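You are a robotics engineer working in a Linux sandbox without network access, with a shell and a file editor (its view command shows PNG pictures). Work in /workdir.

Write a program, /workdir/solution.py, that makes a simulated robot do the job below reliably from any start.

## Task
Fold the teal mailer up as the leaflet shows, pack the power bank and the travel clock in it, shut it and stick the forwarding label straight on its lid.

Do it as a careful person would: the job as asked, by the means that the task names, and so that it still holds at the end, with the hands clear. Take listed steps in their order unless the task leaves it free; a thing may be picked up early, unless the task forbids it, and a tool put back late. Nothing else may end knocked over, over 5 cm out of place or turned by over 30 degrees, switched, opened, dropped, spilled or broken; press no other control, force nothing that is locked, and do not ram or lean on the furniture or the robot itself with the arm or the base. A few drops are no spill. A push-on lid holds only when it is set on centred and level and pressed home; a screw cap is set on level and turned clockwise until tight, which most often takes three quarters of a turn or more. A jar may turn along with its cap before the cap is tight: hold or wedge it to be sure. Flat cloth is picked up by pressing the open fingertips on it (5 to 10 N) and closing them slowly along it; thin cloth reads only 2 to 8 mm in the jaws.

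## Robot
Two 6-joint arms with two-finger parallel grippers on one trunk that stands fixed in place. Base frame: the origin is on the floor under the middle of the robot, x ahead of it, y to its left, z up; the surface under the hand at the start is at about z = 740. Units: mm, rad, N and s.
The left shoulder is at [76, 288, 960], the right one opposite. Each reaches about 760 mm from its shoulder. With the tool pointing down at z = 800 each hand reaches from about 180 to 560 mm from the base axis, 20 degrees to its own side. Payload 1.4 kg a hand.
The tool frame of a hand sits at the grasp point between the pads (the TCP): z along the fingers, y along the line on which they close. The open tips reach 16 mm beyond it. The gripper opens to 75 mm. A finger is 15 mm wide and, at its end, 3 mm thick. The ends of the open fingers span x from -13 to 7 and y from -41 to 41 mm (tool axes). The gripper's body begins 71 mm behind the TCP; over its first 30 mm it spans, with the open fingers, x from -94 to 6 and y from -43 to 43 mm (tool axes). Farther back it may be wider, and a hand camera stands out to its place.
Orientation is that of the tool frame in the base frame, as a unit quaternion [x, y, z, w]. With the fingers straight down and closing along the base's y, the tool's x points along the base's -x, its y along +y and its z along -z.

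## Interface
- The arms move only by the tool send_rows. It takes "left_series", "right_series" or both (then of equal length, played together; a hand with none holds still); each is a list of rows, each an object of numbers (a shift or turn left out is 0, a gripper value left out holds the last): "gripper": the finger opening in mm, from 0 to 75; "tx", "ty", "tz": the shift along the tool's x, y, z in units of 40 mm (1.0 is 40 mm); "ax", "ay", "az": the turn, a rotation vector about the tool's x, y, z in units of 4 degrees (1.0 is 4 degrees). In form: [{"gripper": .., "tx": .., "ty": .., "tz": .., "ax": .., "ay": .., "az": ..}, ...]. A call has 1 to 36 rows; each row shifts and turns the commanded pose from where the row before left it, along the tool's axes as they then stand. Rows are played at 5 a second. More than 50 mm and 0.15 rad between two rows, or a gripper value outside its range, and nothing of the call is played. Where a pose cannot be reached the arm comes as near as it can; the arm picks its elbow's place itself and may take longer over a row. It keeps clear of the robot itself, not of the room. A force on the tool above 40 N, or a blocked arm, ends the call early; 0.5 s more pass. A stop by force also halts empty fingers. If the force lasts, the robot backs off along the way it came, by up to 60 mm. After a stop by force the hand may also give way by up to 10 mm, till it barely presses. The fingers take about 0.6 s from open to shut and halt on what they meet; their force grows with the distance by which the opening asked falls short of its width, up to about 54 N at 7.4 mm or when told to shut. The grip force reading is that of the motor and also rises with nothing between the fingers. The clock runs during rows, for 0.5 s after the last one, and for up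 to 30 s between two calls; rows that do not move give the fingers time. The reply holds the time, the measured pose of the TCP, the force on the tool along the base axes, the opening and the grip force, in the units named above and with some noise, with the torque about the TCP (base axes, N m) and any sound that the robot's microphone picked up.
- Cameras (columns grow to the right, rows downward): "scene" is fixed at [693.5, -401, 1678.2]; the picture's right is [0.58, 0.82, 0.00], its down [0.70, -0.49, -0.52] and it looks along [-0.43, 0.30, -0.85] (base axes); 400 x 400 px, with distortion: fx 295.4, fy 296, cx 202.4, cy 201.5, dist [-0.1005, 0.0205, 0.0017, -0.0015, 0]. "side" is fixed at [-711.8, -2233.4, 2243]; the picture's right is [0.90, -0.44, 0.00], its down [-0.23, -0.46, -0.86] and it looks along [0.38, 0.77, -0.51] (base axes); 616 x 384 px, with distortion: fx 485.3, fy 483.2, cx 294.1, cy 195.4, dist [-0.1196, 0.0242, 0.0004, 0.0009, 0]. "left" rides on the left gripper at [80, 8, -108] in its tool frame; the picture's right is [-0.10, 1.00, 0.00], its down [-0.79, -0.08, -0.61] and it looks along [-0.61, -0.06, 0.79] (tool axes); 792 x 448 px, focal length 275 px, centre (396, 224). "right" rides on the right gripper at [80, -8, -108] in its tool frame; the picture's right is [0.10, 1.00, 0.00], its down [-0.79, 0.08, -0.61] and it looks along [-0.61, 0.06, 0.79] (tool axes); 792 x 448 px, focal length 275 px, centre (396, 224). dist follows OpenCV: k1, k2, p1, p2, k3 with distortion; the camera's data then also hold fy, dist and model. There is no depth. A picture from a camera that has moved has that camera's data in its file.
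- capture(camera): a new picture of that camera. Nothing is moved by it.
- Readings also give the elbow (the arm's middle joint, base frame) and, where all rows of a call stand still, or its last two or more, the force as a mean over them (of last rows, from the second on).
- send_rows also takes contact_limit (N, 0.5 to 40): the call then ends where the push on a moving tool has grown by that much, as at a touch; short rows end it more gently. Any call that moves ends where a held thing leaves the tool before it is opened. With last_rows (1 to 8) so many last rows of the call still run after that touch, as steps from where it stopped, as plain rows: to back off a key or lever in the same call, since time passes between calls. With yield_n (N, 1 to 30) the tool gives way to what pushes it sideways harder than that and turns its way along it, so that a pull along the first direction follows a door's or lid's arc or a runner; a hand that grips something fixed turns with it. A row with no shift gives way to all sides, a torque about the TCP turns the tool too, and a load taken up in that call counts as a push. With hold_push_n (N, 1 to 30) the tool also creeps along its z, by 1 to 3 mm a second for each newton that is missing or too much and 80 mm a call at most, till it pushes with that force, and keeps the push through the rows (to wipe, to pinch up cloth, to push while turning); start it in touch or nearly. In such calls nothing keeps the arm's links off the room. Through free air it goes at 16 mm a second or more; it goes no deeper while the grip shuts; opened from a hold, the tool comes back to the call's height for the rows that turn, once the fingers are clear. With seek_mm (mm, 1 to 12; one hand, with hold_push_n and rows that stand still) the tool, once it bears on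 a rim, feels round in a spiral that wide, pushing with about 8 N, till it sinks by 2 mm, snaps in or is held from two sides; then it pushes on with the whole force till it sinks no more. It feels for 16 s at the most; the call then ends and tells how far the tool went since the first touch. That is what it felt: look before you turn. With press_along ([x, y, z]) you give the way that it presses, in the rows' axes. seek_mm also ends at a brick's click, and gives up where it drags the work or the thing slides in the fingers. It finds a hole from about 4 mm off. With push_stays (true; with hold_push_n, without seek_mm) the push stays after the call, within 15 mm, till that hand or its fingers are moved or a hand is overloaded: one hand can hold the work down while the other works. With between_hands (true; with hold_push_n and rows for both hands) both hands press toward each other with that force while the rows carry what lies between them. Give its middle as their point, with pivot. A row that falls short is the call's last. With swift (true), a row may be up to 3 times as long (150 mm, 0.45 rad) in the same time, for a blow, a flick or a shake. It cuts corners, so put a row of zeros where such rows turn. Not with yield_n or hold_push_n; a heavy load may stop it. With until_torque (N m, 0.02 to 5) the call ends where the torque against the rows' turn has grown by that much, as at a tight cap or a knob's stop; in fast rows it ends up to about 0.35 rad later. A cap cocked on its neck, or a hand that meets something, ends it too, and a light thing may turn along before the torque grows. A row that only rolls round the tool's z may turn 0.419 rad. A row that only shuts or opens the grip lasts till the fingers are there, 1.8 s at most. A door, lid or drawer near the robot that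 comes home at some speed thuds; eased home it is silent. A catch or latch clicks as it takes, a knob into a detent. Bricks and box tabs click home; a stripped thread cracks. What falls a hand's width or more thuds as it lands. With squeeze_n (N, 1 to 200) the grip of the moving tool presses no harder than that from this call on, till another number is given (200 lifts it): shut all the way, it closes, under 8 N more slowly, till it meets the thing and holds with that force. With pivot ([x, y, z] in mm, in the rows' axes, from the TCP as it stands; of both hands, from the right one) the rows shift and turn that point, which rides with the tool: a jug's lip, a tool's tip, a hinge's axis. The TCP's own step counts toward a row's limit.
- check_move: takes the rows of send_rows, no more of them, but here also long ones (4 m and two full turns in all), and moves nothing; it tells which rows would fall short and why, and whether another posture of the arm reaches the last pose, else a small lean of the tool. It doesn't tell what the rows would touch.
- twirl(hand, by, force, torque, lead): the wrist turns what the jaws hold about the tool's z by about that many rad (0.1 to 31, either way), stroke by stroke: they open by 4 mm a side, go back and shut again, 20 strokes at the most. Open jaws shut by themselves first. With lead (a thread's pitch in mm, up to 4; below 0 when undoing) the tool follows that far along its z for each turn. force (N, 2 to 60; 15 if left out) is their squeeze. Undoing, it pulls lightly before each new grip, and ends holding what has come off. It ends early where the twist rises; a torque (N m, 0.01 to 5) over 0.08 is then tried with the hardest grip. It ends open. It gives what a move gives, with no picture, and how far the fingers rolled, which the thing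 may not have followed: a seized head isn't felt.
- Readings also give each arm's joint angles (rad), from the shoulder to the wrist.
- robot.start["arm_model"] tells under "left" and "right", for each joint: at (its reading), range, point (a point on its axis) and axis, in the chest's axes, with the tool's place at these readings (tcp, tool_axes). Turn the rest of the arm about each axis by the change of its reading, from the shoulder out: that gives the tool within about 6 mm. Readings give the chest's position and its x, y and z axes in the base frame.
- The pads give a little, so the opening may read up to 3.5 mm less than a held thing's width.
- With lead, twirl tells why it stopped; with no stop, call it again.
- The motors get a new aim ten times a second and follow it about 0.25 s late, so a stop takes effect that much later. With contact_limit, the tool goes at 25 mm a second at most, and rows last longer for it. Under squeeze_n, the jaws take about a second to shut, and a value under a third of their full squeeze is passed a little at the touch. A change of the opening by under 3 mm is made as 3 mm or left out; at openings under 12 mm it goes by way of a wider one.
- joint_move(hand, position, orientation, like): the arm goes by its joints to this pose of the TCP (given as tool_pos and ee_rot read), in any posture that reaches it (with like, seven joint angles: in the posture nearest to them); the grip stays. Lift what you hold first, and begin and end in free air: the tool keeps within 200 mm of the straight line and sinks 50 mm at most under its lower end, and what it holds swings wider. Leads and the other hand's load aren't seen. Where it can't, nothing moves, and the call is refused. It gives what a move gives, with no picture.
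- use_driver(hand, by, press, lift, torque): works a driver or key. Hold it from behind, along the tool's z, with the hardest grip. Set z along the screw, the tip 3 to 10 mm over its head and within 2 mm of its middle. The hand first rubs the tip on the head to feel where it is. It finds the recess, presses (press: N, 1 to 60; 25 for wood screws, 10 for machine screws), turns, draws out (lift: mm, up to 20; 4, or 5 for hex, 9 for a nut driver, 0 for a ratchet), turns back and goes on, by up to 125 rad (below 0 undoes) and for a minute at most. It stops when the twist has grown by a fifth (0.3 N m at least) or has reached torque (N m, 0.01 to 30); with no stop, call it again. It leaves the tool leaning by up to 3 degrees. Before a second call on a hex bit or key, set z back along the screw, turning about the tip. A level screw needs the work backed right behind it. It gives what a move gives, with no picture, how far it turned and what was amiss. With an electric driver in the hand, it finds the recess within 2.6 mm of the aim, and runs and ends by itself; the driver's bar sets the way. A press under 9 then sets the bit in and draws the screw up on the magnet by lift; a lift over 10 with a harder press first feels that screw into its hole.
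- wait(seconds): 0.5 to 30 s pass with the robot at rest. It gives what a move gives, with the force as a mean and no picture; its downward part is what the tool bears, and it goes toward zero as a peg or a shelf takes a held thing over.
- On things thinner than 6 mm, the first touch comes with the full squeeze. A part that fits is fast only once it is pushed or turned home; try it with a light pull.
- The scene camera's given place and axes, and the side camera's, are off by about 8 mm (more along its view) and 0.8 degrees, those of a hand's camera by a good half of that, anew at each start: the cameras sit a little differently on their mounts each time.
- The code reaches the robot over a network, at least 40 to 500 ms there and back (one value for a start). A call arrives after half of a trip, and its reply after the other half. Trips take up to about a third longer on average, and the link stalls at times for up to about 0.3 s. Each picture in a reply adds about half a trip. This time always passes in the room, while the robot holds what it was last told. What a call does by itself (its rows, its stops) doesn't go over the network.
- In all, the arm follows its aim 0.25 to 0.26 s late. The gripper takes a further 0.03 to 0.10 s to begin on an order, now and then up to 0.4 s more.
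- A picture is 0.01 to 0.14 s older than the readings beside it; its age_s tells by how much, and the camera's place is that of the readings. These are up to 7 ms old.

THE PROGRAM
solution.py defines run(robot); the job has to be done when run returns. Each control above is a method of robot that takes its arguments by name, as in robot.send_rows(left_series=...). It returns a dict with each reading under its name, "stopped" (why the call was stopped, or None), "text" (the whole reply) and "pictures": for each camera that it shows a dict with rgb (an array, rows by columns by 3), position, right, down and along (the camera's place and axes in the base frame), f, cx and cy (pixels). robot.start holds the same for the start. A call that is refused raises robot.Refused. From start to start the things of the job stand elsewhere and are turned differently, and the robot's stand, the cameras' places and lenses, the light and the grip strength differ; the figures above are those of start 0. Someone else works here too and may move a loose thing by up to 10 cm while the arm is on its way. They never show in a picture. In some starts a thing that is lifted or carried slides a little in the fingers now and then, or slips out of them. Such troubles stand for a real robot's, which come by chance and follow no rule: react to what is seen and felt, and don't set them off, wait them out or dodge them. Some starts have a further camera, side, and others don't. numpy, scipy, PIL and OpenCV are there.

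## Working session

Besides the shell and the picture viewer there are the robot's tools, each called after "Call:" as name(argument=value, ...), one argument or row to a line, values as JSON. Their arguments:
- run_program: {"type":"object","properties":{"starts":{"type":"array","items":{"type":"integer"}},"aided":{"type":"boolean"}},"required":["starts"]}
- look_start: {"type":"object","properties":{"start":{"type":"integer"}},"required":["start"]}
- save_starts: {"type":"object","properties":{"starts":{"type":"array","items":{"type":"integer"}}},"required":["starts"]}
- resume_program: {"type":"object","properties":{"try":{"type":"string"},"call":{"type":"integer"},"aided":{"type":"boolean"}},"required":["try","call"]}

Start 0 reads:
clock: 0.0
left_tool_pos: [324.8, 77.5, 953.9]
left_ee_rot: [0.005, 1.0, 0.003, 0.001]
left_contact_force: [0.3, -0.2, -0.1]
left_torque: [-0.03, 0.03, 0.0]
left_grip_width: 75.0
left_gripper_force: 0.1
left_joint angles: [0.627, 0.424, 0.0, 1.41, 1.307, 1.576, 0.616]
left_elbow: [163.9, 224.1, 1201.1]
right_tool_pos: [341.8, -196.0, 953.9]
right_ee_rot: [-0.004, 1.0, 0.003, -0.001]
right_contact_force: [-0.4, 0.3, 0.3]
right_torque: [0.02, 0.01, 0.01]
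right_grip_width: 75.0
right_gripper_force: 0.0
right_joint angles: [0.309, 0.271, 0.0, 1.62, 1.25, 1.566, 0.3]
right_elbow: [146.1, -272.0, 1213.9]
chest position: [-0.1, -0.1, 960.0]
chest axes: [[1.0, -0.0004, 0.0], [0.0004, 1.0, 0.0], [0.0, 0.0, 1.0]]
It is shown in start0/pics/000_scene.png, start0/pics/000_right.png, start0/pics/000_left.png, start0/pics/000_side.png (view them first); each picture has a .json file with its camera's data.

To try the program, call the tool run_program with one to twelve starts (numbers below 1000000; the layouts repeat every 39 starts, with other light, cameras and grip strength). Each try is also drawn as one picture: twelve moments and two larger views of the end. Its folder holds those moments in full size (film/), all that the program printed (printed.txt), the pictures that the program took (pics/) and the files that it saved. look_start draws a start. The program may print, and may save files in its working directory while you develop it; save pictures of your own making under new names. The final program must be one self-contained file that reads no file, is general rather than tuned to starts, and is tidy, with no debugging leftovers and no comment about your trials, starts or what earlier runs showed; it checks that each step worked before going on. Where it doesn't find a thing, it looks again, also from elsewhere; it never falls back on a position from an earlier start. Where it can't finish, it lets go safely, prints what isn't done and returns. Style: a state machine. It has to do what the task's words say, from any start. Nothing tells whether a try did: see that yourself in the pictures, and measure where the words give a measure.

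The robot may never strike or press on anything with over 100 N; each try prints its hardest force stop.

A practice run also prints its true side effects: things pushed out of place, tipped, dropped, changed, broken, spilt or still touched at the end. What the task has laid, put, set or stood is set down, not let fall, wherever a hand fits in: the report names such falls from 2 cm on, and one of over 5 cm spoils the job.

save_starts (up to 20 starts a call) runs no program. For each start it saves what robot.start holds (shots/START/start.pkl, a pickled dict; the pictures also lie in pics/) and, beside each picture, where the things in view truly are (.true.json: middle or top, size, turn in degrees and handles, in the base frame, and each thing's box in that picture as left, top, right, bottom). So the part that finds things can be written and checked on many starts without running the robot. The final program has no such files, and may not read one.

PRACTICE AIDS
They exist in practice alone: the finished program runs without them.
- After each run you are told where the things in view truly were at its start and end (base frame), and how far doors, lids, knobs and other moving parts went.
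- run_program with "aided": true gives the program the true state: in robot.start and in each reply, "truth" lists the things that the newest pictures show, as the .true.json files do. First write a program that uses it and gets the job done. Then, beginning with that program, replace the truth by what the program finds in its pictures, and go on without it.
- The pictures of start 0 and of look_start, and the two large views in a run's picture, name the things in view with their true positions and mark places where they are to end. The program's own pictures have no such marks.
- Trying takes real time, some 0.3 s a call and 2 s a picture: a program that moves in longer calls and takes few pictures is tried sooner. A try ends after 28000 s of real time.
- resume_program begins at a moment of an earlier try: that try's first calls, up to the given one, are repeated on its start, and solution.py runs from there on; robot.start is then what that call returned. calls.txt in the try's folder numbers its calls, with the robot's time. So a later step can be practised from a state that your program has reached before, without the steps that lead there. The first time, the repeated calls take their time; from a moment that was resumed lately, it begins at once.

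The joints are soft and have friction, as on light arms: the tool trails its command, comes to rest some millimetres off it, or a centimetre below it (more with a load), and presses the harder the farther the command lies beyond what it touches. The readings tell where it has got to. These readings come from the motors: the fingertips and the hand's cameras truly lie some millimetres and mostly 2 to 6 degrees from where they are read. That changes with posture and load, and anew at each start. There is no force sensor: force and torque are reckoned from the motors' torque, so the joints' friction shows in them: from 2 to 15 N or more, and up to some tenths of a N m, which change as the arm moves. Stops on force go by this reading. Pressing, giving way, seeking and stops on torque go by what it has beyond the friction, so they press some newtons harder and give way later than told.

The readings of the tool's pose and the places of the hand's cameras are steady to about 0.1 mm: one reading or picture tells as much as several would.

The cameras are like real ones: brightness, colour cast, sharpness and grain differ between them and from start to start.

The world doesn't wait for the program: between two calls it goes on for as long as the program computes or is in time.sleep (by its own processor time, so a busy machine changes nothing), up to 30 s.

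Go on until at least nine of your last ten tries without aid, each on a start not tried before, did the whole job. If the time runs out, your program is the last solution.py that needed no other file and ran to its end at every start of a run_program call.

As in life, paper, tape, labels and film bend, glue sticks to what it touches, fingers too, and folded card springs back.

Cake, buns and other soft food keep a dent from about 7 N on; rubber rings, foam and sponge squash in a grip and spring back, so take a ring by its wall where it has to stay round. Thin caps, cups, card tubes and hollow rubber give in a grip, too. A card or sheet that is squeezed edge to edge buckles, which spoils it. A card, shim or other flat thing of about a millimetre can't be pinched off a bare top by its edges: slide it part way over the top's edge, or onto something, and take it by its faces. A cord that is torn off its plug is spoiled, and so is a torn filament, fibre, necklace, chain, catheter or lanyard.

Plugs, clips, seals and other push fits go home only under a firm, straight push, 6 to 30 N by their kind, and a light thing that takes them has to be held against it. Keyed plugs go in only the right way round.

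```bash
cd /workdir; ls -laR . | head -60; nproc; free -g; python3 -c "import numpy, scipy, cv2, PIL, sys; print(sys.version, numpy.__version__, scipy.__version__, cv2.__version__, PIL.__version__)"
```

```text
.:
total 16
drwxr-xr-x  4 agent agent 4096 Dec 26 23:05 .
drwxr-xr-x 22 root  root  4096 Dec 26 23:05 ..
drwxr-xr-x  2 agent agent 4096 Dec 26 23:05 pics
drwxr-xr-x  3 agent agent 4096 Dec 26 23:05 start0

./pics:
total 8
drwxr-xr-x 2 agent agent 4096 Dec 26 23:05 .
drwxr-xr-x 4 agent agent 4096 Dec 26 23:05 ..

./start0:
total 12
drwxr-xr-x 3 agent agent 4096 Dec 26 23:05 .
drwxr-xr-x 4 agent agent 4096 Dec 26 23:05 ..
drwxr-xr-x 2 agent agent 4096 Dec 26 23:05 pics

./start0/pics:
total 1528
drwxr-xr-x 2 agent agent   4096 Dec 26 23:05 .
drwxr-xr-x 3 agent agent   4096 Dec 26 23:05 ..
-rw-r--r-- 1 agent agent    194 Jan  1  1970 000_left.json
-rw-r--r-- 1 agent agent 427882 Jan  1  1970 000_left.png
-rw-r--r-- 1 agent agent    195 Jan  1  1970 000_right.json
-rw-r--r-- 1 agent agent 521911 Jan  1  1970 000_right.png
-rw-r--r-- 1 agent agent    274 Jan  1  1970 000_scene.json
-rw-r--r-- 1 agent agent 263441 Jan  1  1970 000_scene.png
-rw-r--r-- 1 agent agent    277 Jan  1  1970 000_side.json
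-rw-r--r-- 1 agent agent 315546 Jan  1  1970 000_side.png
2
               total        used        free      shared  buff/cache   available
Mem:               3           0           3           0           0           3
Swap:              0           0           0
3.13.15 (main, Aug  5 2026, 12:25:43) [GCC 15.3.0] 2.3.5 1.16.1 4.12.0 12.3.0
```

View /workdir/start0/pics/000_scene.png

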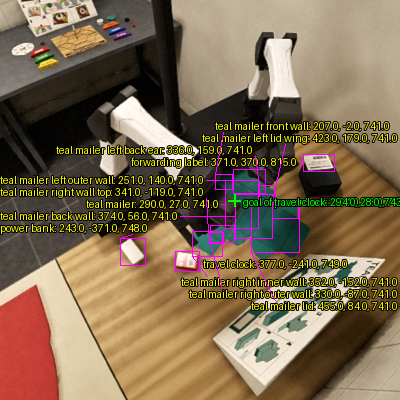

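View /workdir/start0/pics/000_right.png

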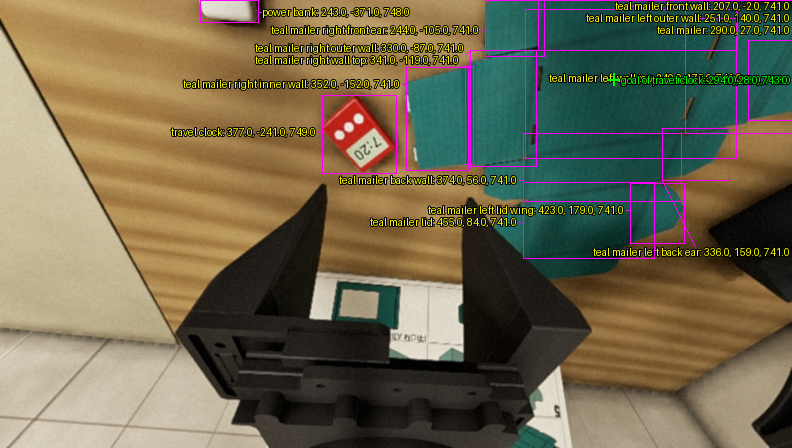

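View /workdir/start0/pics/000_left.png

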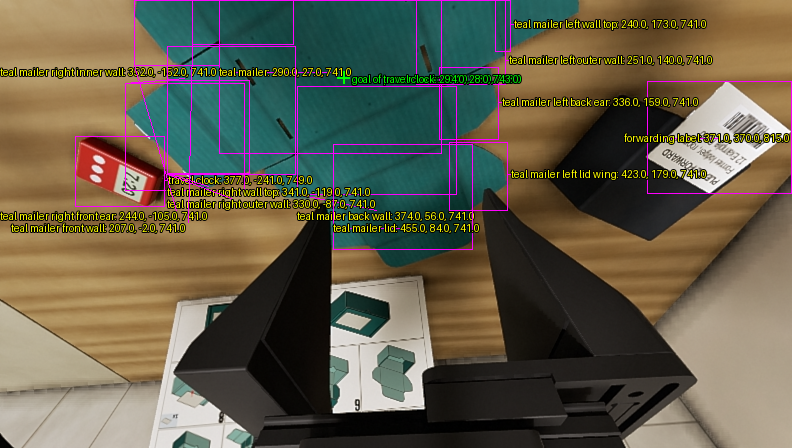

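View /workdir/start0/pics/000_side.png

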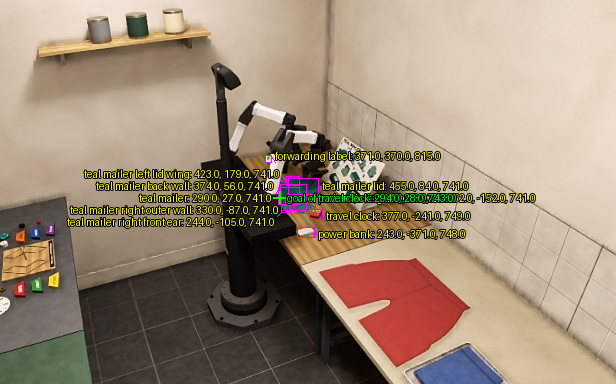

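Call:
save_starts(
  starts=[0,1,2,3,4,5,6,7,8,9,10,11,12,13,14,15,16,17,18,19],
)

```text
shots/0: start.pkl, pics/000_scene.true.json, pics/000_right.true.json, pics/000_left.true.json, pics/000_side.true.json
shots/1: start.pkl, pics/000_scene.true.json, pics/000_right.true.json, pics/000_left.true.json, pics/000_side.true.json
shots/2: start.pkl, pics/000_scene.true.json, pics/000_right.true.json, pics/000_left.true.json, pics/000_side.true.json
shots/3: start.pkl, pics/000_scene.true.json, pics/000_right.true.json, pics/000_left.true.json, pics/000_side.true.json
shots/4: start.pkl, pics/000_scene.true.json, pics/000_right.true.json, pics/000_left.true.json, pics/000_side.true.json
shots/5: start.pkl, pics/000_scene.true.json, pics/000_right.true.json, pics/000_left.true.json, pics/000_side.true.json
shots/6: start.pkl, pics/000_scene.true.json, pics/000_right.true.json, pics/000_left.true.json, pics/000_side.true.json
shots/7: start.pkl, pics/000_scene.true.json, pics/000_right.true.json, pics/000_left.true.json, pics/000_side.true.json
shots/8: start.pkl, pics/000_scene.true.json, pics/000_right.true.json, pics/000_left.true.json, pics/000_side.true.json
shots/9: start.pkl, pics/000_scene.true.json, pics/000_right.true.json, pics/000_left.true.json, pics/000_side.true.json
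shots/10: start.pkl, pics/000_scene.true.json, pics/000_right.true.json, pics/000_left.true.json, pics/000_side.true.json
shots/11: start.pkl, pics/000_scene.true.json, pics/000_right.true.json, pics/000_left.true.json, pics/000_side.true.json
shots/12: start.pkl, pics/000_scene.true.json, pics/000_right.true.json, pics/000_left.true.json, pics/000_side.true.json
shots/13: start.pkl, pics/000_scene.true.json, pics/000_right.true.json, pics/000_left.true.json, pics/000_side.true.json
shots/14: start.pkl, pics/000_scene.true.json, pics/000_right.true.json, pics/000_left.true.json, pics/000_side.true.json
shots/15: start.pkl, pics/000_scene.true.json, pics/000_right.true.json, pics/000_left.true.json, pics/000_side.true.json
shots/16: start.pkl, pics/000_scene.true.json, pics/000_right.true.json, pics/000_left.true.json, pics/000_side.true.json
shots/17: start.pkl, pics/000_scene.true.json, pics/000_right.true.json, pics/000_left.true.json, pics/000_side.true.json
shots/18: start.pkl, pics/000_scene.true.json, pics/000_right.true.json, pics/000_left.true.json, pics/000_side.true.json
shots/19: start.pkl, pics/000_scene.true.json, pics/000_right.true.json, pics/000_left.true.json, pics/000_side.true.json
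```

```bash
cd /workdir; cat start0/pics/*.json; ls -R shots | head -40
```

```text
{"position": [244.8, 85.7, 1061.2], "right": [0.1091, 0.994, 0.0057], "down": [0.7844, -0.0896, 0.6138], "along": [0.6106, -0.0625, -0.7895], "f": 275.2, "cx": 396.0, "cy": 224.0, "age_s": 0.04}{"position": [261.3, -204.7, 1062.3], "right": [-0.1038, 0.9946, 0.0047], "down": [0.7871, 0.0793, 0.6117], "along": [0.608, 0.0672, -0.791], "f": 275.2, "cx": 396.0, "cy": 224.0, "age_s": 0.042}{"position": [693.5, -401.0, 1678.2], "right": [0.5785, 0.8157, 0.0], "down": [0.6958, -0.4935, -0.5219], "along": [-0.4257, 0.3019, -0.853], "f": 295.4, "cx": 202.4, "cy": 201.5, "fy": 296.0, "dist": [-0.1005, 0.0205, 0.0017, -0.0015, 0], "model": "radial", "age_s": 0.047}{"position": [-711.8, -2233.4, 2243.0], "right": [0.8983, -0.4393, 0.0], "down": [-0.2261, -0.4624, -0.8574], "along": [0.3767, 0.7702, -0.5147], "f": 485.3, "cx": 294.1, "cy": 195.4, "fy": 483.2, "dist": [-0.1196, 0.0242, 0.0004, 0.0009, 0], "model": "radial", "age_s": 0.098}shots:
0
1
10
11
12
13
14
15
16
17
18
19
2
3
4
5
6
7
8
9

shots/0:
pics
start.pkl

shots/0/pics:
000_left.json
000_left.png
000_left.true.json
000_right.json
000_right.png
000_right.true.json
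000_scene.json
000_scene.png
000_scene.true.json
000_side.json
000_side.png
000_side.true.json
```

```bash
cd /workdir; cat shots/0/pics/000_scene.true.json; echo; python3 -c "
import pickle
d=pickle.load(open('shots/0/start.pkl','rb'))
for k,v in d.items():
    if k=='pictures':
        for c,p in v.items(): print(c,{a:(b.shape if hasattr(b,'shape') else b) for a,b in p.items()})
    else: print(k,v)
"
```

```text
{"time_s": 0.0, "things": [{"name": "teal mailer", "centre": [290.0, 27.0, 741.0], "size": [176.0, 113.0, 3.0], "yaw": -71.0, "tilt": 0, "foot_top_z": [740.0, 743.0], "box": [225, 180, 258, 228]}, {"name": "power bank", "centre": [243.0, -371.0, 748.0], "size": [46.0, 88.0, 17.0], "yaw": -86.0, "tilt": 0, "foot_top_z": [740.0, 757.0], "box": [120, 238, 145, 265]}, {"name": "teal mailer inside", "top": [294.0, 28.0, 743.0], "size": [132.0, 86.0], "yaw": -71.0}, {"name": "travel clock", "centre": [377.0, -241.0, 749.0], "size": [54.0, 72.0, 18.0], "yaw": -43.0, "tilt": 0, "foot_top_z": [740.0, 758.0], "box": [175, 251, 199, 271]}, {"name": "forwarding label", "centre": [371.0, 370.0, 815.0], "size": [100.0, 70.0, 0.0], "yaw": -119.0, "tilt": 0, "foot_top_z": [815.0, 816.0], "box": [303, 154, 334, 171]}, {"name": "teal mailer back wall", "centre": [374.0, 56.0, 741.0], "moves": "turns", "axis": [0.33, -0.94, 0.0], "pivot": [344.0, 45.0, 741.0], "now": -0.0, "shut_open": [90.0, 0.0], "box": [235, 194, 272, 238]}, {"name": "teal mailer right inner wall", "centre": [352.0, -152.0, 741.0], "handles": [[360.0, -174.0, 741.0]], "moves": "turns", "axis": [-0.94, -0.33, 0.0], "pivot": [342.0, -123.0, 741.0], "now": 0.0, "shut_open": [90.0, 0.0], "box": [192, 231, 222, 256]}, {"name": "teal mailer left back ear", "centre": [336.0, 159.0, 741.0], "handles": [[326.0, 176.0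, 741.0]], "moves": "turns", "axis": [0.94, 0.33, 0.0], "pivot": [346.0, 136.0, 741.0], "now": 0.0, "shut_open": [90.0, 0.0], "box": [259, 185, 275, 202]}, {"name": "teal mailer right wall top", "centre": [341.0, -119.0, 741.0], "moves": "turns", "axis": [-0.94, -0.33, 0.0], "pivot": [340.0, -116.0, 741.0], "now": -0.0, "shut_open": [90.0, 0.0], "box": [208, 232, 223, 243]}, {"name": "teal mailer left outer wall", "centre": [251.0, 140.0, 741.0], "moves": "turns", "axis": [0.94, 0.33, 0.0], "pivot": [261.0, 110.0, 741.0], "now": -0.0, "shut_open": [90.0, 0.0], "box": [233, 169, 265, 193]}, {"name": "teal mailer right outer wall", "centre": [330.0, -87.0, 741.0], "moves": "turns", "axis": [-0.94, -0.33, 0.0], "pivot": [319.0, -57.0, 741.0], "now": -0.0, "shut_open": [90.0, 0.0], "box": [210, 225, 234, 242]}, {"name": "teal mailer left wall top", "centre": [240.0, 173.0, 741.0], "moves": "turns", "axis": [0.94, 0.33, 0.0], "pivot": [241.0, 170.0, 741.0], "now": -0.0, "shut_open": [90.0, 0.0]}, {"name": "teal mailer lid", "centre": [455.0, 84.0, 741.0], "moves": "turns", "axis": [0.33, -0.94, 0.0], "pivot": [403.0, 66.0, 741.0], "now": 0.0, "shut_open": [90.0, 0.0], "box": [251, 204, 299, 252]}, {"name": "teal mailer right front ear", "centre": [244.0, -105.0, 741.0], "handles": [[254.0, -122.0, 741.0]], "moves": "turns", "axis": [-0.94, -0.33, 0.0], "pivot": [234.0, -82.0, 741.0], "now": -0.0, "shut_open": [90.0, 0.0]}, {"name": "teal mailer left lid wing", "centre": [423.0, 179.0, 741.0], "handles": [[426.0, 204.0, 741.0]], "moves": "turns", "axis": [0.94, 0.33, 0.0], "pivot": [428.0, 156.0, 741.0], "now": 0.0, "shut_open": [90.0, 0.0], "box": [272, 200, 298, 218]}, {"name": "teal mailer front wall", "centre": [207.0, -2.0, 741.0], "moves": "turns", "axis": [-0.33, 0.94,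 0.0], "pivot": [237.0, 8.0, 741.0], "now": 0.0, "shut_open": [90.0, 0.0], "box": [215, 174, 232, 189]}]}
stopped None
text clock: 0.0
left_tool_pos: [324.8, 77.5, 953.9]
left_ee_rot: [0.005, 1.0, 0.003, 0.001]
left_contact_force: [0.3, -0.2, -0.1]
left_torque: [-0.03, 0.03, 0.0]
left_grip_width: 75.0
left_gripper_force: 0.1
left_joint angles: [0.627, 0.424, 0.0, 1.41, 1.307, 1.576, 0.616]
left_elbow: [163.9, 224.1, 1201.1]
right_tool_pos: [341.8, -196.0, 953.9]
right_ee_rot: [-0.004, 1.0, 0.003, -0.001]
right_contact_force: [-0.4, 0.3, 0.3]
right_torque: [0.02, 0.01, 0.01]
right_grip_width: 75.0
right_gripper_force: 0.0
right_joint angles: [0.309, 0.271, 0.0, 1.62, 1.25, 1.566, 0.3]
right_elbow: [146.1, -272.0, 1213.9]
chest position: [-0.1, -0.1, 960.0]
chest axes: [[1.0, -0.0004, 0.0], [0.0004, 1.0, 0.0], [0.0, 0.0, 1.0]]
clock 0.0
left_tool_pos [324.8, 77.5, 953.9]
left_ee_rot [0.005, 1.0, 0.003, 0.001]
left_contact_force [0.3, -0.2, -0.1]
left_torque [-0.03, 0.03, 0.0]
left_grip_width 75.0
left_gripper_force 0.1
left_joint angles [0.627, 0.424, 0.0, 1.41, 1.307, 1.576, 0.616]
left_elbow [163.9, 224.1, 1201.1]
right_tool_pos [341.8, -196.0, 953.9]
right_ee_rot [-0.004, 1.0, 0.003, -0.001]
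right_contact_force [-0.4, 0.3, 0.3]
right_torque [0.02, 0.01, 0.01]
right_grip_width 75.0
right_gripper_force 0.0
right_joint angles [0.309, 0.271, 0.0, 1.62, 1.25, 1.566, 0.3]
right_elbow [146.1, -272.0, 1213.9]
chest position [-0.1, -0.1, 960.0]
chest axes [[1.0, -0.0004, 0.0], [0.0004, 1.0, 0.0], [0.0, 0.0, 1.0]]
scene {'position': (3,), 'right': (3,), 'down': (3,), 'along': (3,), 'f': 295.4, 'cx': 202.4, 'cy': 201.5, 'fy': 296.0, 'dist': (5,), 'model': 'radial', 'age_s': 0.047, 'rgb': (400, 400, 3)}
right {'position': (3,), 'right': (3,), 'down': (3,), 'along': (3,), 'f': 275.2, 'cx': 396.0, 'cy': 224.0, 'age_s': 0.042, 'rgb': (448, 792, 3)}
left {'position': (3,), 'right': (3,), 'down': (3,), 'along': (3,), 'f': 275.2, 'cx': 396.0, 'cy': 224.0, 'age_s': 0.04, 'rgb': (448, 792, 3)}
side {'position': (3,), 'right': (3,), 'down': (3,), 'along': (3,), 'f': 485.3, 'cx': 294.1, 'cy': 195.4, 'fy': 483.2, 'dist': (5,), 'model': 'radial', 'age_s': 0.098, 'rgb': (384, 616, 3)}
arm_model {'left': {'at': [0.62745, 0.42481, 0.0, 1.41023, 1.3076, 1.57673, 0.6168], 'range': [[-2.58309, 3.01942], [-1.53589, 2.05949], [0.0, 0.0], [0.03491, 3.05433], [-1.53589, 1.53589], [0.03491, 3.10669], [-2.05949, 2.05949]], 'point': [[60.0, 300.0, -40.9], [76.2, 288.2, 0.0], [76.2, 288.2, 0.0], [164.3, 224.4, 240.5], [368.4, 76.3, 234.5], [400.3, 53.2, 160.4], [368.4, 76.6, 125.2]], 'axis': [[0.0, 0.0, -1.0], [0.5871, 0.8095, 0.0], [0.0, 0.0, 0.0], [0.5871, 0.8095, 0.0], [0.5871, 0.8095, 0.0], [0.8095, -0.5871, -0.0012], [-0.0025, -0.0054, 1.0]], 'slides': [False, False, False, False, False, False, False], 'tcp': [324.8, 77.8, -5.9], 'tool_axes': [[-0.9999, 0.0107, -0.0024], [0.0107, 0.9999, 0.0055], [0.0025, 0.0054, -1.0]]}, 'right': {'at': [0.3084, 0.27122, 0.0, 1.61967, 1.25053, 1.56626, 0.30089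], 'range': [[-2.58309, 3.01942], [-1.53589, 2.05949], [0.0, 0.0], [0.03491, 3.05433], [-1.53589, 1.53589], [0.03491, 3.10669], [-2.05949, 2.05949]], 'point': [[60.0, -300.0, -40.9], [79.0, -293.9, 0.0], [79.0, -293.9, 0.0], [146.4, -272.4, 254.3], [386.0, -196.1, 234.2], [423.7, -184.2, 160.2], [386.0, -196.0, 124.9]], 'axis': [[0.0, 0.0, 1.0], [-0.3035, 0.9528, 0.0], [0.0, 0.0, 0.0], [-0.3035, 0.9528, 0.0], [-0.3035, 0.9528, 0.0], [-0.9528, -0.3035, -0.0002], [-0.0012, 0.0044, -1.0]], 'slides': [False, False, False, False, False, False, False], 'tcp': [341.8, -195.7, -6.0], 'tool_axes': [[-1.0, -0.0075, 0.0012], [-0.0075, 1.0, 0.0044], [-0.0012, 0.0044, -1.0]]}}
```

Call:
save_starts(
  starts=[20,21,22,23,24,25,26,27,28,29,30,31,32,33,34,35,36,37,38],
)

```text
shots/20: start.pkl, pics/000_scene.true.json, pics/000_right.true.json, pics/000_left.true.json, pics/000_side.true.json
shots/21: start.pkl, pics/000_scene.true.json, pics/000_right.true.json, pics/000_left.true.json, pics/000_side.true.json
shots/22: start.pkl, pics/000_scene.true.json, pics/000_right.true.json, pics/000_left.true.json, pics/000_side.true.json
shots/23: start.pkl, pics/000_scene.true.json, pics/000_right.true.json, pics/000_left.true.json, pics/000_side.true.json
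shots/24: start.pkl, pics/000_scene.true.json, pics/000_right.true.json, pics/000_left.true.json, pics/000_side.true.json
shots/25: start.pkl, pics/000_scene.true.json, pics/000_right.true.json, pics/000_left.true.json, pics/000_side.true.json
shots/26: start.pkl, pics/000_scene.true.json, pics/000_right.true.json, pics/000_left.true.json, pics/000_side.true.json
shots/27: start.pkl, pics/000_scene.true.json, pics/000_right.true.json, pics/000_left.true.json, pics/000_side.true.json
shots/28: start.pkl, pics/000_scene.true.json, pics/000_right.true.json, pics/000_left.true.json, pics/000_side.true.json
shots/29: start.pkl, pics/000_scene.true.json, pics/000_right.true.json, pics/000_left.true.json, pics/000_side.true.json
shots/30: start.pkl, pics/000_scene.true.json, pics/000_right.true.json, pics/000_left.true.json, pics/000_side.true.json
shots/31: start.pkl, pics/000_scene.true.json, pics/000_right.true.json, pics/000_left.true.json, pics/000_side.true.json
shots/32: start.pkl, pics/000_scene.true.json, pics/000_right.true.json, pics/000_left.true.json, pics/000_side.true.json
shots/33: start.pkl, pics/000_scene.true.json, pics/000_right.true.json, pics/000_left.true.json, pics/000_side.true.json
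shots/34: start.pkl, pics/000_scene.true.json, pics/000_right.true.json, pics/000_left.true.json, pics/000_side.true.json
shots/35: start.pkl, pics/000_scene.true.json, pics/000_right.true.json, pics/000_left.true.json, pics/000_side.true.json
shots/36: start.pkl, pics/000_scene.true.json, pics/000_right.true.json, pics/000_left.true.json, pics/000_side.true.json
shots/37: start.pkl, pics/000_scene.true.json, pics/000_right.true.json, pics/000_left.true.json, pics/000_side.true.json
shots/38: start.pkl, pics/000_scene.true.json, pics/000_right.true.json, pics/000_left.true.json, pics/000_side.true.json
```

```bash
cd /workdir; mkdir -p tmp; cat > tmp/mont.py <<'E'
import cv2,numpy as np,sys
def mont(files,cols,scale=1.0,labels=None):
    ims=[]
    for i,f in enumerate(files):
        im=cv2.imread(f) if isinstance(f,str) else f.copy()
        im=cv2.resize(im,None,fx=scale,fy=scale,interpolation=cv2.INTER_AREA if scale<1 else cv2.INTER_CUBIC)
        if labels is not None: cv2.putText(im,str(labels[i]),(4,18),0,0.55,(0,0,0),3);cv2.putText(im,str(labels[i]),(4,18),0,0.55,(0,255,255),1)
        ims.append(im)
    h=max(i.shape[0] for i in ims);w=max(i.shape[1] for i in ims)
    rows=(len(ims)+cols-1)//cols
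    out=np.zeros((rows*h,cols*w,3),np.uint8)
    for i,im in enumerate(ims):
        out[i//cols*h:i//cols*h+im.shape[0],i%cols*w:i%cols*w+im.shape[1]]=im
    return out
E
python3 -c "
import sys; sys.path.insert(0,'tmp')
from mont import *
for k in range(2):
    r=range(20*k,min(39,20*k+20))
    cv2.imwrite(f'tmp/scene{k}.png',mont([f'shots/{i}/pics/000_scene.png' for i in r],5,1.0,list(r)))
cv2.imwrite('tmp/a.png',mont(['shots/0/pics/000_scene.png'],1,3))
"
```

```text
(no output)
```

View /workdir/tmp/scene0.png

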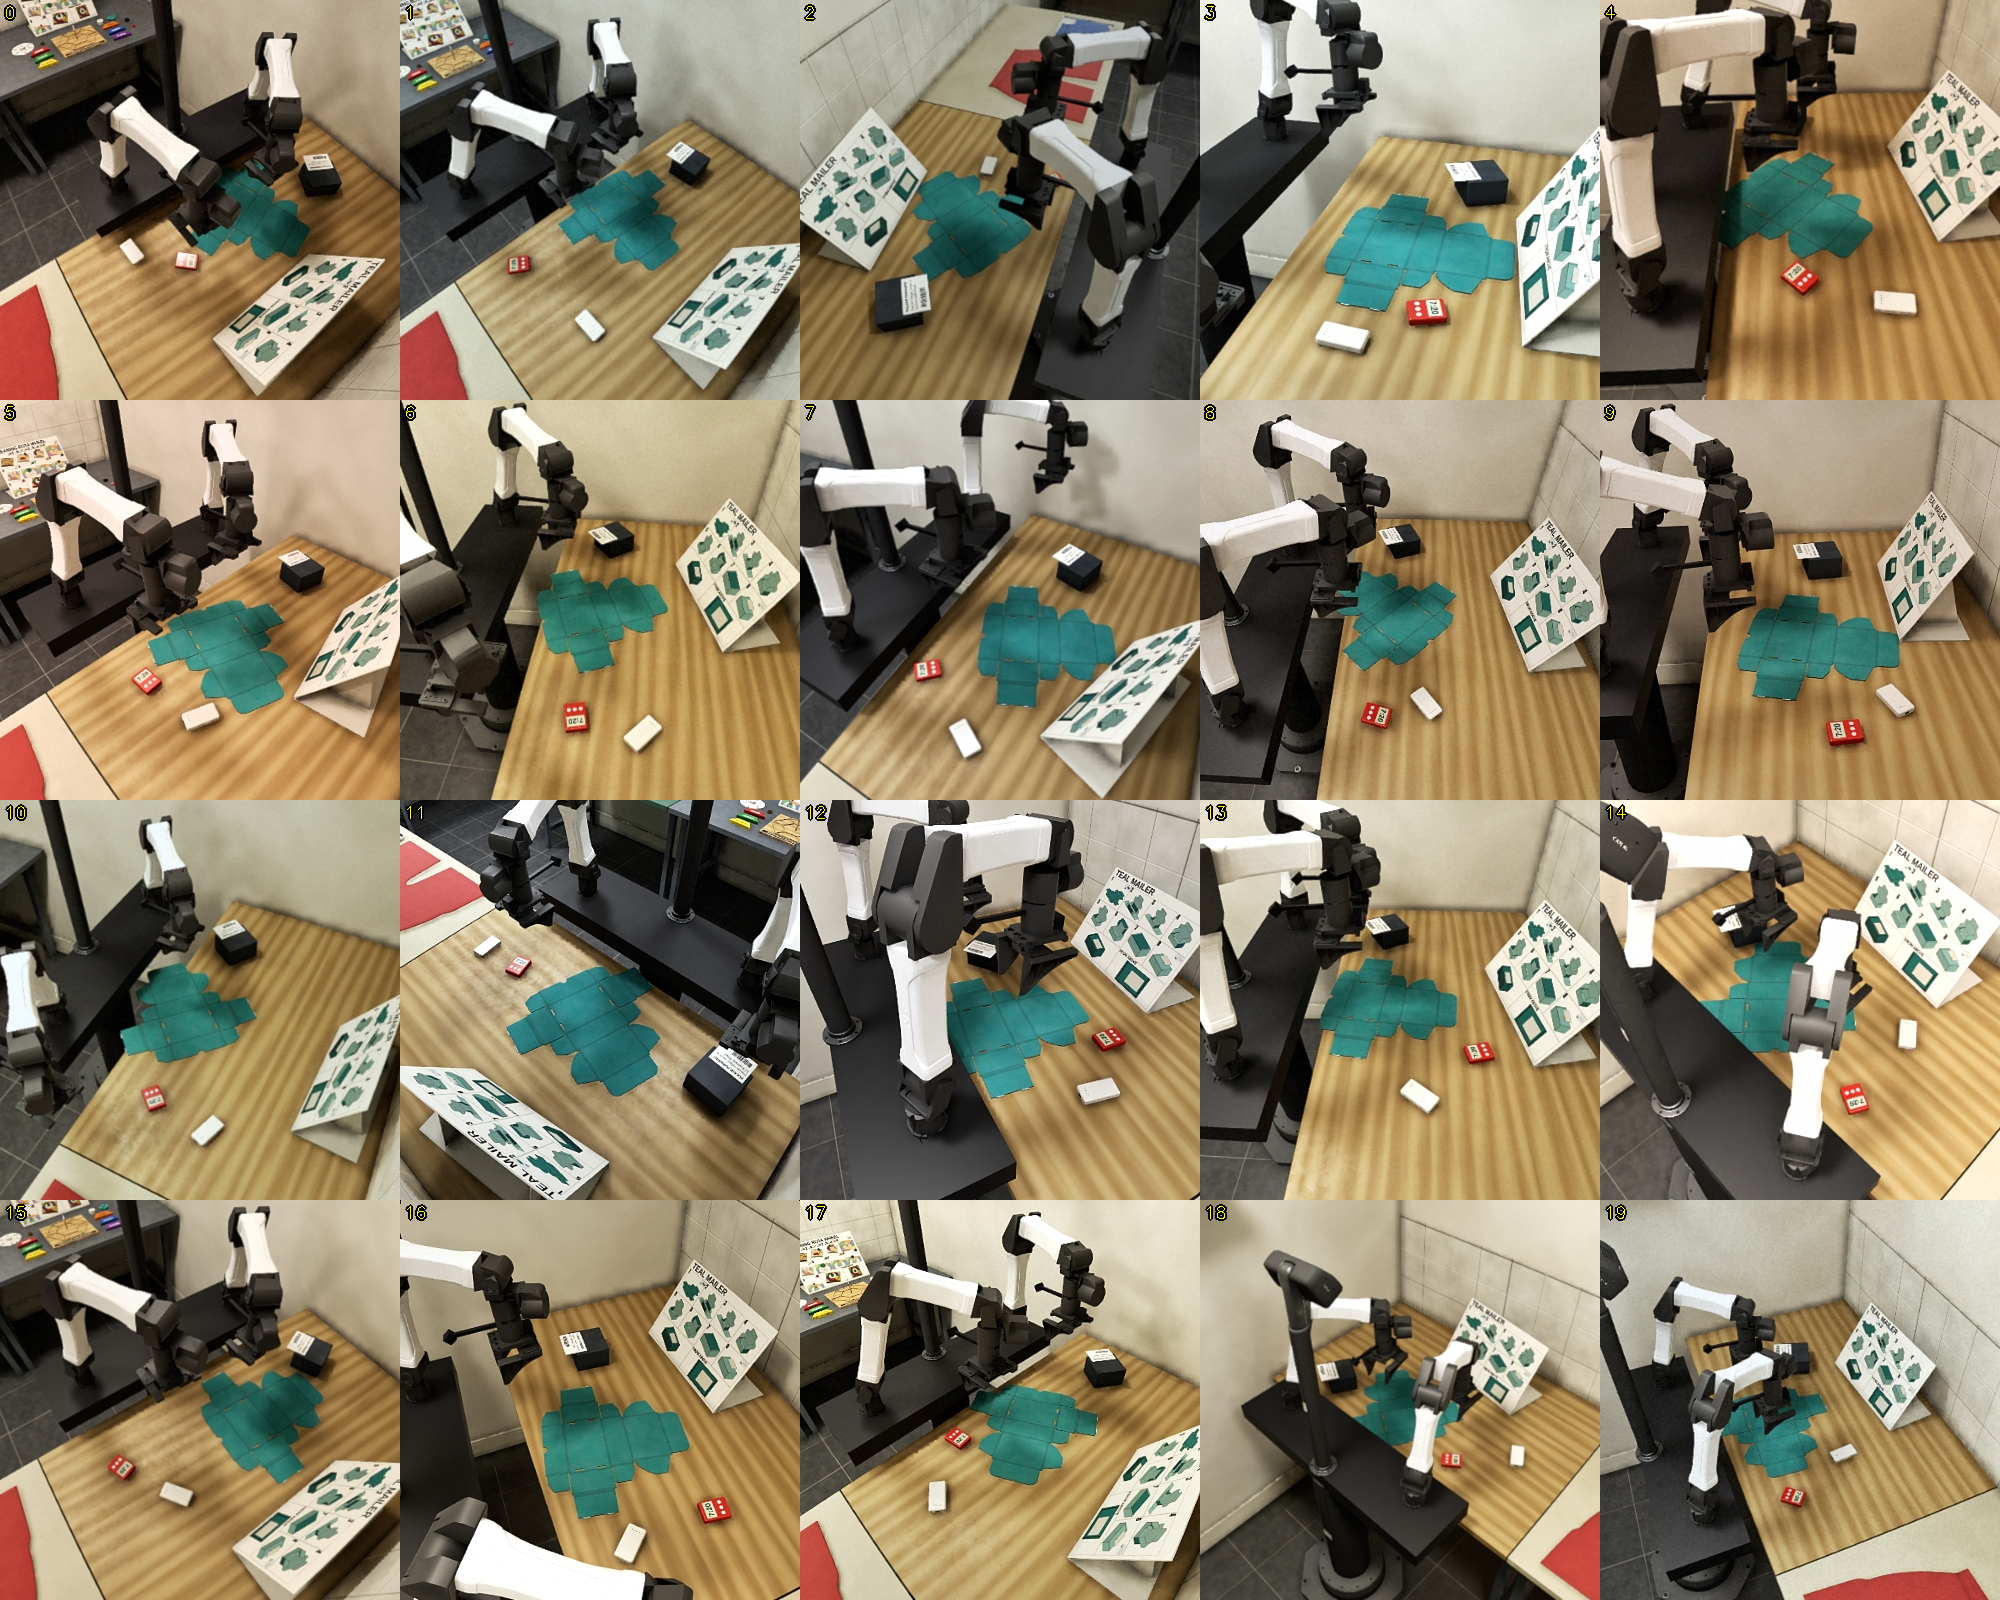

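View /workdir/tmp/a.png

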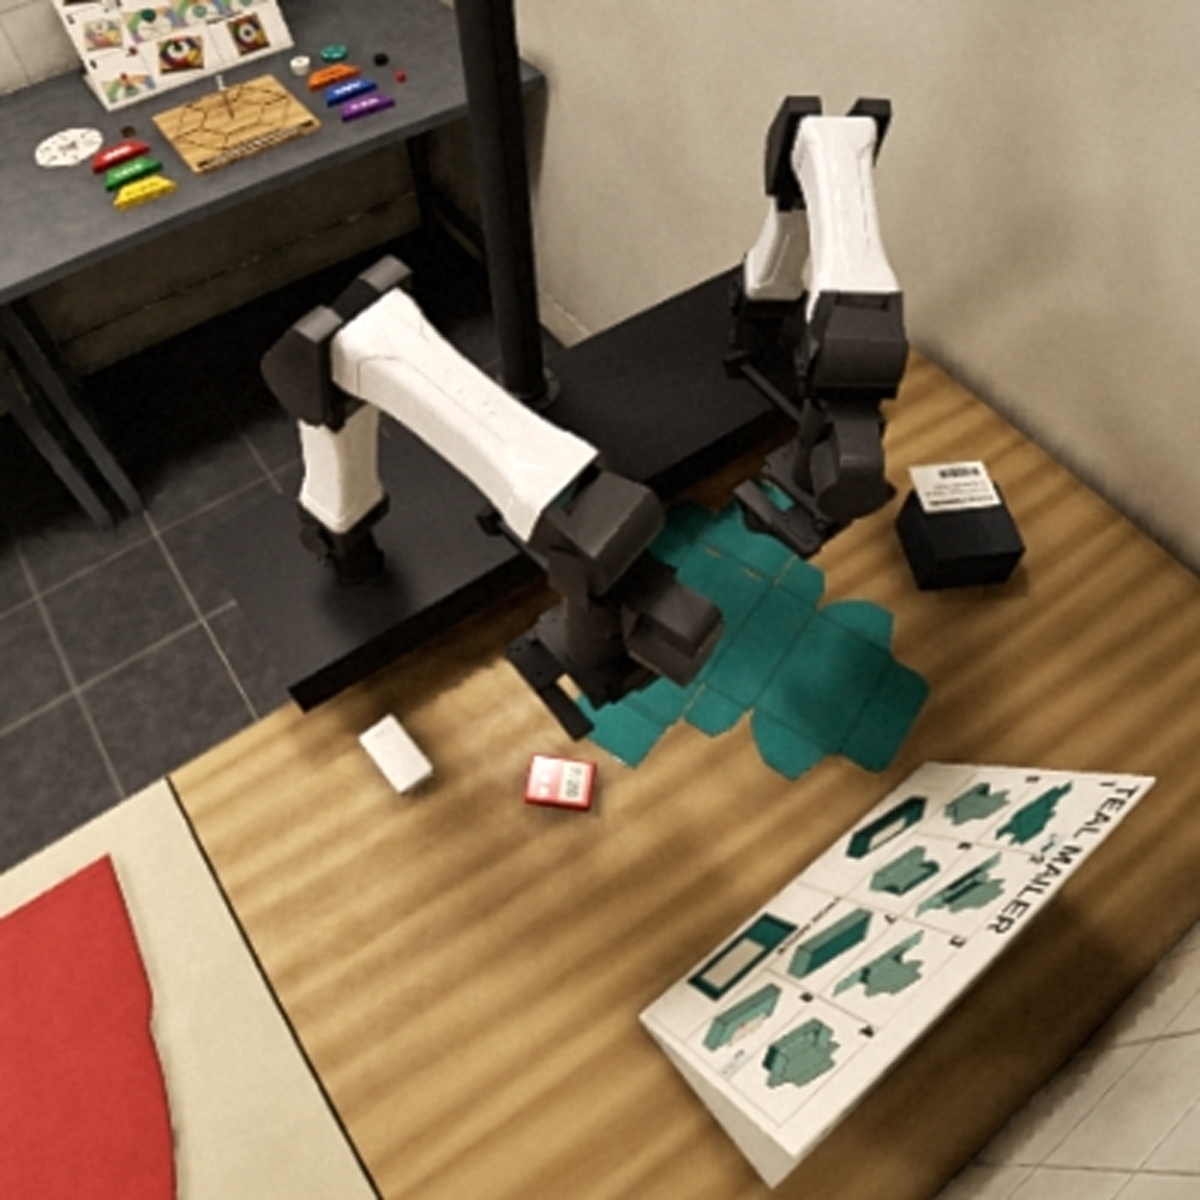

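```bash
cd /workdir; python3 -c "
import json,glob
names=set()
for s in range(39):
    T={}
    for f in glob.glob(f'shots/{s}/pics/*.true.json'):
        for t in json.load(open(f))['things']: T[t['name']]=t; names.add(t['name'])
    def g(n):
        t=T.get(n)
        if not t: return n+':None'
        return '%s %s %s t%s'%([int(x) for x in t['centre']],[int(x) for x in t['size']],int(t['yaw']),t['tilt'])
    import math
    a=T.get('teal mailer back wall')
    d=None
    if a: d=round(math.degrees(math.atan2(a['centre'][1]-a['pivot'][1],a['centre'][0]-a['pivot'][0])))
    print(s,g('teal mailer'),d,'|',g('power bank'),'|',g('travel clock'),'|',g('forwarding label'))
print(names)
"
python3 -c "
import sys; sys.path.insert(0,'tmp')
from mont import *
cv2.imwrite('tmp/a.png',mont([f'shots/{i}/pics/000_{c}.png' for i in (1,3,7,9) for c in ('right','left')],2,1.0))
"
```

```text
0 [290, 27, 741] [176, 113, 3] -71 t0 20 | [243, -371, 748] [46, 88, 17] -86 t0 | [377, -241, 749] [54, 72, 18] -43 t0 | [371, 370, 815] [100, 70, 0] -119 t0
1 [382, 100, 741] [176, 113, 3] -96 t0 -6 | [653, -256, 748] [46, 88, 17] -89 t0 | [351, -306, 749] [54, 72, 18] 148 t0 | [413, 431, 815] [100, 70, 0] -84 t0
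2 [462, 54, 741] [176, 113, 3] -120 t0 -31 | [536, -214, 748] [46, 88, 17] -172 t0 | [294, -224, 749] [54, 72, 18] 139 t0 | [518, 338, 815] [100, 70, 0] -56 t0
3 [458, 48, 741] [176, 113, 3] -90 t0 0 | [457, -260, 748] [46, 88, 17] -92 t0 | [588, -161, 749] [54, 72, 18] -71 t0 | [588, 305, 815] [100, 70, 0] -66 t0
4 [295, 94, 741] [176, 113, 3] -133 t0 None | [542, -280, 748] [46, 88, 17] -101 t0 | [344, -200, 749] [54, 72, 18] 43 t0 | [298, 472, 815] [100, 70, 0] -109 t0
5 [384, 2, 741] [176, 113, 3] -111 t0 None | [559, -241, 748] [46, 88, 17] -22 t0 | [378, -275, 749] [54, 72, 18] 93 t0 | [374, 431, 815] [100, 70, 0] -105 t0
6 [368, -40, 741] [176, 113, 3] -69 t0 20 | [574, -422, 748] [46, 88, 17] 136 t0 | [410, -395, 749] [54, 72, 18] -167 t0 | [415, 307, 815] [100, 70, 0] -52 t0
7 [417, 8, 741] [176, 113, 3] -67 t0 24 | [436, -331, 748] [46, 88, 17] -121 t0 | [243, -221, 749] [54, 72, 18] 133 t0 | [430, 365, 815] [100, 70, 0] -106 t0
8 [458, 80, 741] [176, 113, 3] 45 t0 135 | [518, -213, 748] [46, 88, 17] 36 t0 | [386, -248, 749] [54, 72, 18] -105 t0 | [404, 456, 815] [100, 70, 0] -69 t0
9 [479, -70, 741] [176, 113, 3] -103 t0 -13 | [702, -319, 748] [46, 88, 17] 24 t0 | [575, -404, 749] [54, 72, 18] 93 t0 | [551, 298, 815] [100, 70, 0] -84 t0
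10 [392, -75, 741] [176, 113, 3] 45 t0 135 | [610, -389, 748] [46, 88, 17] -19 t0 | [425, -365, 749] [54, 72, 18] -131 t0 | [349, 339, 815] [100, 70, 0] -125 t0
11 [364, -42, 741] [176, 113, 3] -17 t0 None | [398, -447, 748] [46, 88, 17] -84 t0 | [387, -299, 749] [54, 72, 18] 105 t0 | [273, 384, 815] [100, 70, 0] -94 t0
12 [288, -25, 741] [176, 113, 3] -98 t0 None | [426, -331, 748] [46, 88, 17] -103 t0 | [550, -218, 749] [54, 72, 18] 86 t0 | [399, 234, 815] [100, 70, 0] -55 t0
13 [319, 43, 741] [176, 113, 3] -98 t0 -7 | [480, -292, 748] [46, 88, 17] -128 t0 | [643, -163, 749] [54, 72, 18] 102 t0 | [335, 374, 815] [100, 70, 0] -62 t0
14 [329, 78, 741] [176, 113, 3] -43 t0 46 | [543, -220, 748] [46, 88, 17] 126 t0 | [297, -249, 749] [54, 72, 18] 152 t0 | [433, 411, 815] [100, 70, 0] -112 t0
15 [446, 79, 741] [176, 113, 3] -3 t0 86 | [509, -249, 748] [46, 88, 17] -55 t0 | [343, -341, 749] [54, 72, 18] -69 t0 | [330, 414, 815] [100, 70, 0] -68 t0
16 [461, 49, 741] [176, 113, 3] -101 t0 -11 | [460, -263, 748] [46, 88, 17] 132 t0 | [686, -264, 749] [54, 72, 18] 80 t0 | [543, 396, 815] [100, 70, 0] -95 t0
17 [340, 125, 741] [176, 113, 3] -151 t0 -62 | [374, -309, 748] [46, 88, 17] 52 t0 | [254, -141, 749] [54, 72, 18] -82 t0 | [368, 493, 815] [100, 70, 0] -123 t0
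18 [365, 21, 741] [176, 113, 3] -35 t0 55 | [504, -402, 748] [46, 88, 17] -60 t0 | [326, -241, 749] [54, 72, 18] -143 t0 | [293, 383, 815] [100, 70, 0] -120 t0
19 [400, 108, 741] [176, 113, 3] 175 t0 -95 | [579, -174, 748] [46, 88, 17] -86 t0 | [351, -274, 749] [54, 72, 18] -131 t0 | [551, 350, 815] [100, 70, 0] -109 t0
20 [416, 50, 741] [176, 113, 3] -107 t0 -18 | [567, -238, 748] [46, 88, 17] 3 t0 | [681, -166, 749] [54, 72, 18] -28 t0 | [613, 314, 815] [100, 70, 0] -115 t0
21 [359, -44, 741] [176, 113, 3] -7 t0 83 | [381, -235, 748] [46, 88, 17] 6 t0 | [233, -259, 749] [54, 72, 18] 163 t0 | [271, 440, 815] [100, 70, 0] -68 t0
22 [366, 197, 741] [176, 113, 3] 163 t0 -107 | [421, -286, 748] [46, 88, 17] 127 t0 | [274, -292, 749] [54, 72, 18] -46 t0 | [445, 377, 815] [100, 70, 0] -94 t0
23 [295, 163, 741] [176, 113, 3] -92 t0 None | [360, -89, 748] [46, 88, 17] 140 t0 | [477, -44, 749] [54, 72, 18] 68 t0 | [397, 482, 815] [100, 70, 0] -98 t0
24 [384, -31, 741] [176, 113, 3] -106 t0 None | [515, -336, 748] [46, 88, 17] -32 t0 | [399, -296, 749] [54, 72, 18] 58 t0 | [595, 299, 815] [100, 70, 0] -96 t0
25 [466, 130, 741] [176, 113, 3] -158 t0 None | [556, -201, 748] [46, 88, 17] 54 t0 | [391, -182, 749] [54, 72, 18] 66 t0 | [511, 358, 815] [100, 70, 0] -93 t0
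26 [529, -103, 741] [176, 113, 3] 110 t0 -162 | [565, -385, 748] [46, 88, 17] -141 t0 | [416, -341, 749] [54, 72, 18] -21 t0 | [394, 299, 815] [100, 70, 0] -92 t0
27 [419, 38, 741] [176, 113, 3] -66 t0 24 | [486, -333, 748] [46, 88, 17] -20 t0 | [607, -186, 749] [54, 72, 18] -49 t0 | [633, 386, 815] [100, 70, 0] -85 t0
28 [448, -4, 741] [176, 113, 3] -83 t0 7 | [649, -199, 748] [46, 88, 17] -128 t0 | [608, -341, 749] [54, 72, 18] 82 t0 | [481, 314, 815] [100, 70, 0] -80 t0
29 [335, -11, 741] [176, 113, 3] -104 t0 -14 | [290, -408, 748] [46, 88, 17] -74 t0 | [512, -321, 749] [54, 72, 18] 93 t0 | [510, 161, 815] [100, 70, 0] -101 t0
30 [427, -73, 741] [176, 113, 3] -93 t0 -2 | [673, -256, 748] [46, 88, 17] 63 t0 | [545, -278, 749] [54, 72, 18] -41 t0 | [448, 387, 815] [100, 70, 0] -103 t0
31 [352, -17, 741] [176, 113, 3] -76 t0 None | [556, -159, 748] [46, 88, 17] -26 t0 | [563, -282, 749] [54, 72, 18] -51 t0 | [521, 319, 815] [100, 70, 0] -84 t0
32 [332, 161, 741] [176, 113, 3] -120 t0 None | [474, -108, 748] [46, 88, 17] 144 t0 | [330, -201, 749] [54, 72, 18] 163 t0 | [524, 448, 815] [100, 70, 0] -112 t0
33 [349, 77, 741] [176, 113, 3] -118 t0 -28 | [413, -165, 748] [46, 88, 17] -57 t0 | [278, -231, 749] [54, 72, 18] -124 t0 | [484, 396, 815] [100, 70, 0] -89 t0
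34 [417, -26, 741] [176, 113, 3] -120 t0 -31 | [588, -297, 748] [46, 88, 17] -177 t0 | [507, -442, 749] [54, 72, 18] -10 t0 | [557, 295, 815] [100, 70, 0] -127 t0
35 [391, -80, 741] [176, 113, 3] 40 t0 131 | [301, -326, 748] [46, 88, 17] 49 t0 | [493, -264, 749] [54, 72, 18] -136 t0 | [494, 319, 815] [100, 70, 0] -63 t0
36 [438, 11, 741] [176, 113, 3] -87 t0 2 | [653, -282, 748] [46, 88, 17] 103 t0 | [426, -262, 749] [54, 72, 18] 89 t0 | [403, 357, 815] [100, 70, 0] -72 t0
37 [377, 9, 741] [176, 113, 3] -84 t0 6 | [685, -129, 748] [46, 88, 17] -148 t0 | [367, -344, 749] [54, 72, 18] -83 t0 | [504, 278, 815] [100, 70, 0] -104 t0
38 [387, 95, 741] [176, 113, 3] -94 t0 -4 | [583, -214, 748] [46, 88, 17] 152 t0 | [637, -88, 749] [54, 72, 18] -104 t0 | [617, 310, 815] [100, 70, 0] -62 t0
{'teal mailer left wall top', 'teal mailer left lid wing', 'teal mailer right outer wall', 'teal mailer right front ear', 'teal mailer right back ear', 'teal mailer right lid wing', 'teal mailer right inner wall', 'teal mailer left outer wall', 'teal mailer right wall top', 'teal mailer left inner wall', 'power bank', 'teal mailer inside', 'teal mailer left back ear', 'travel clock', 'forwarding label', 'label feeder', 'teal mailer', 'teal mailer back wall', 'teal mailer left front ear', 'teal mailer front wall', 'teal mailer lid', 'teal mailer tuck flap'}
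```

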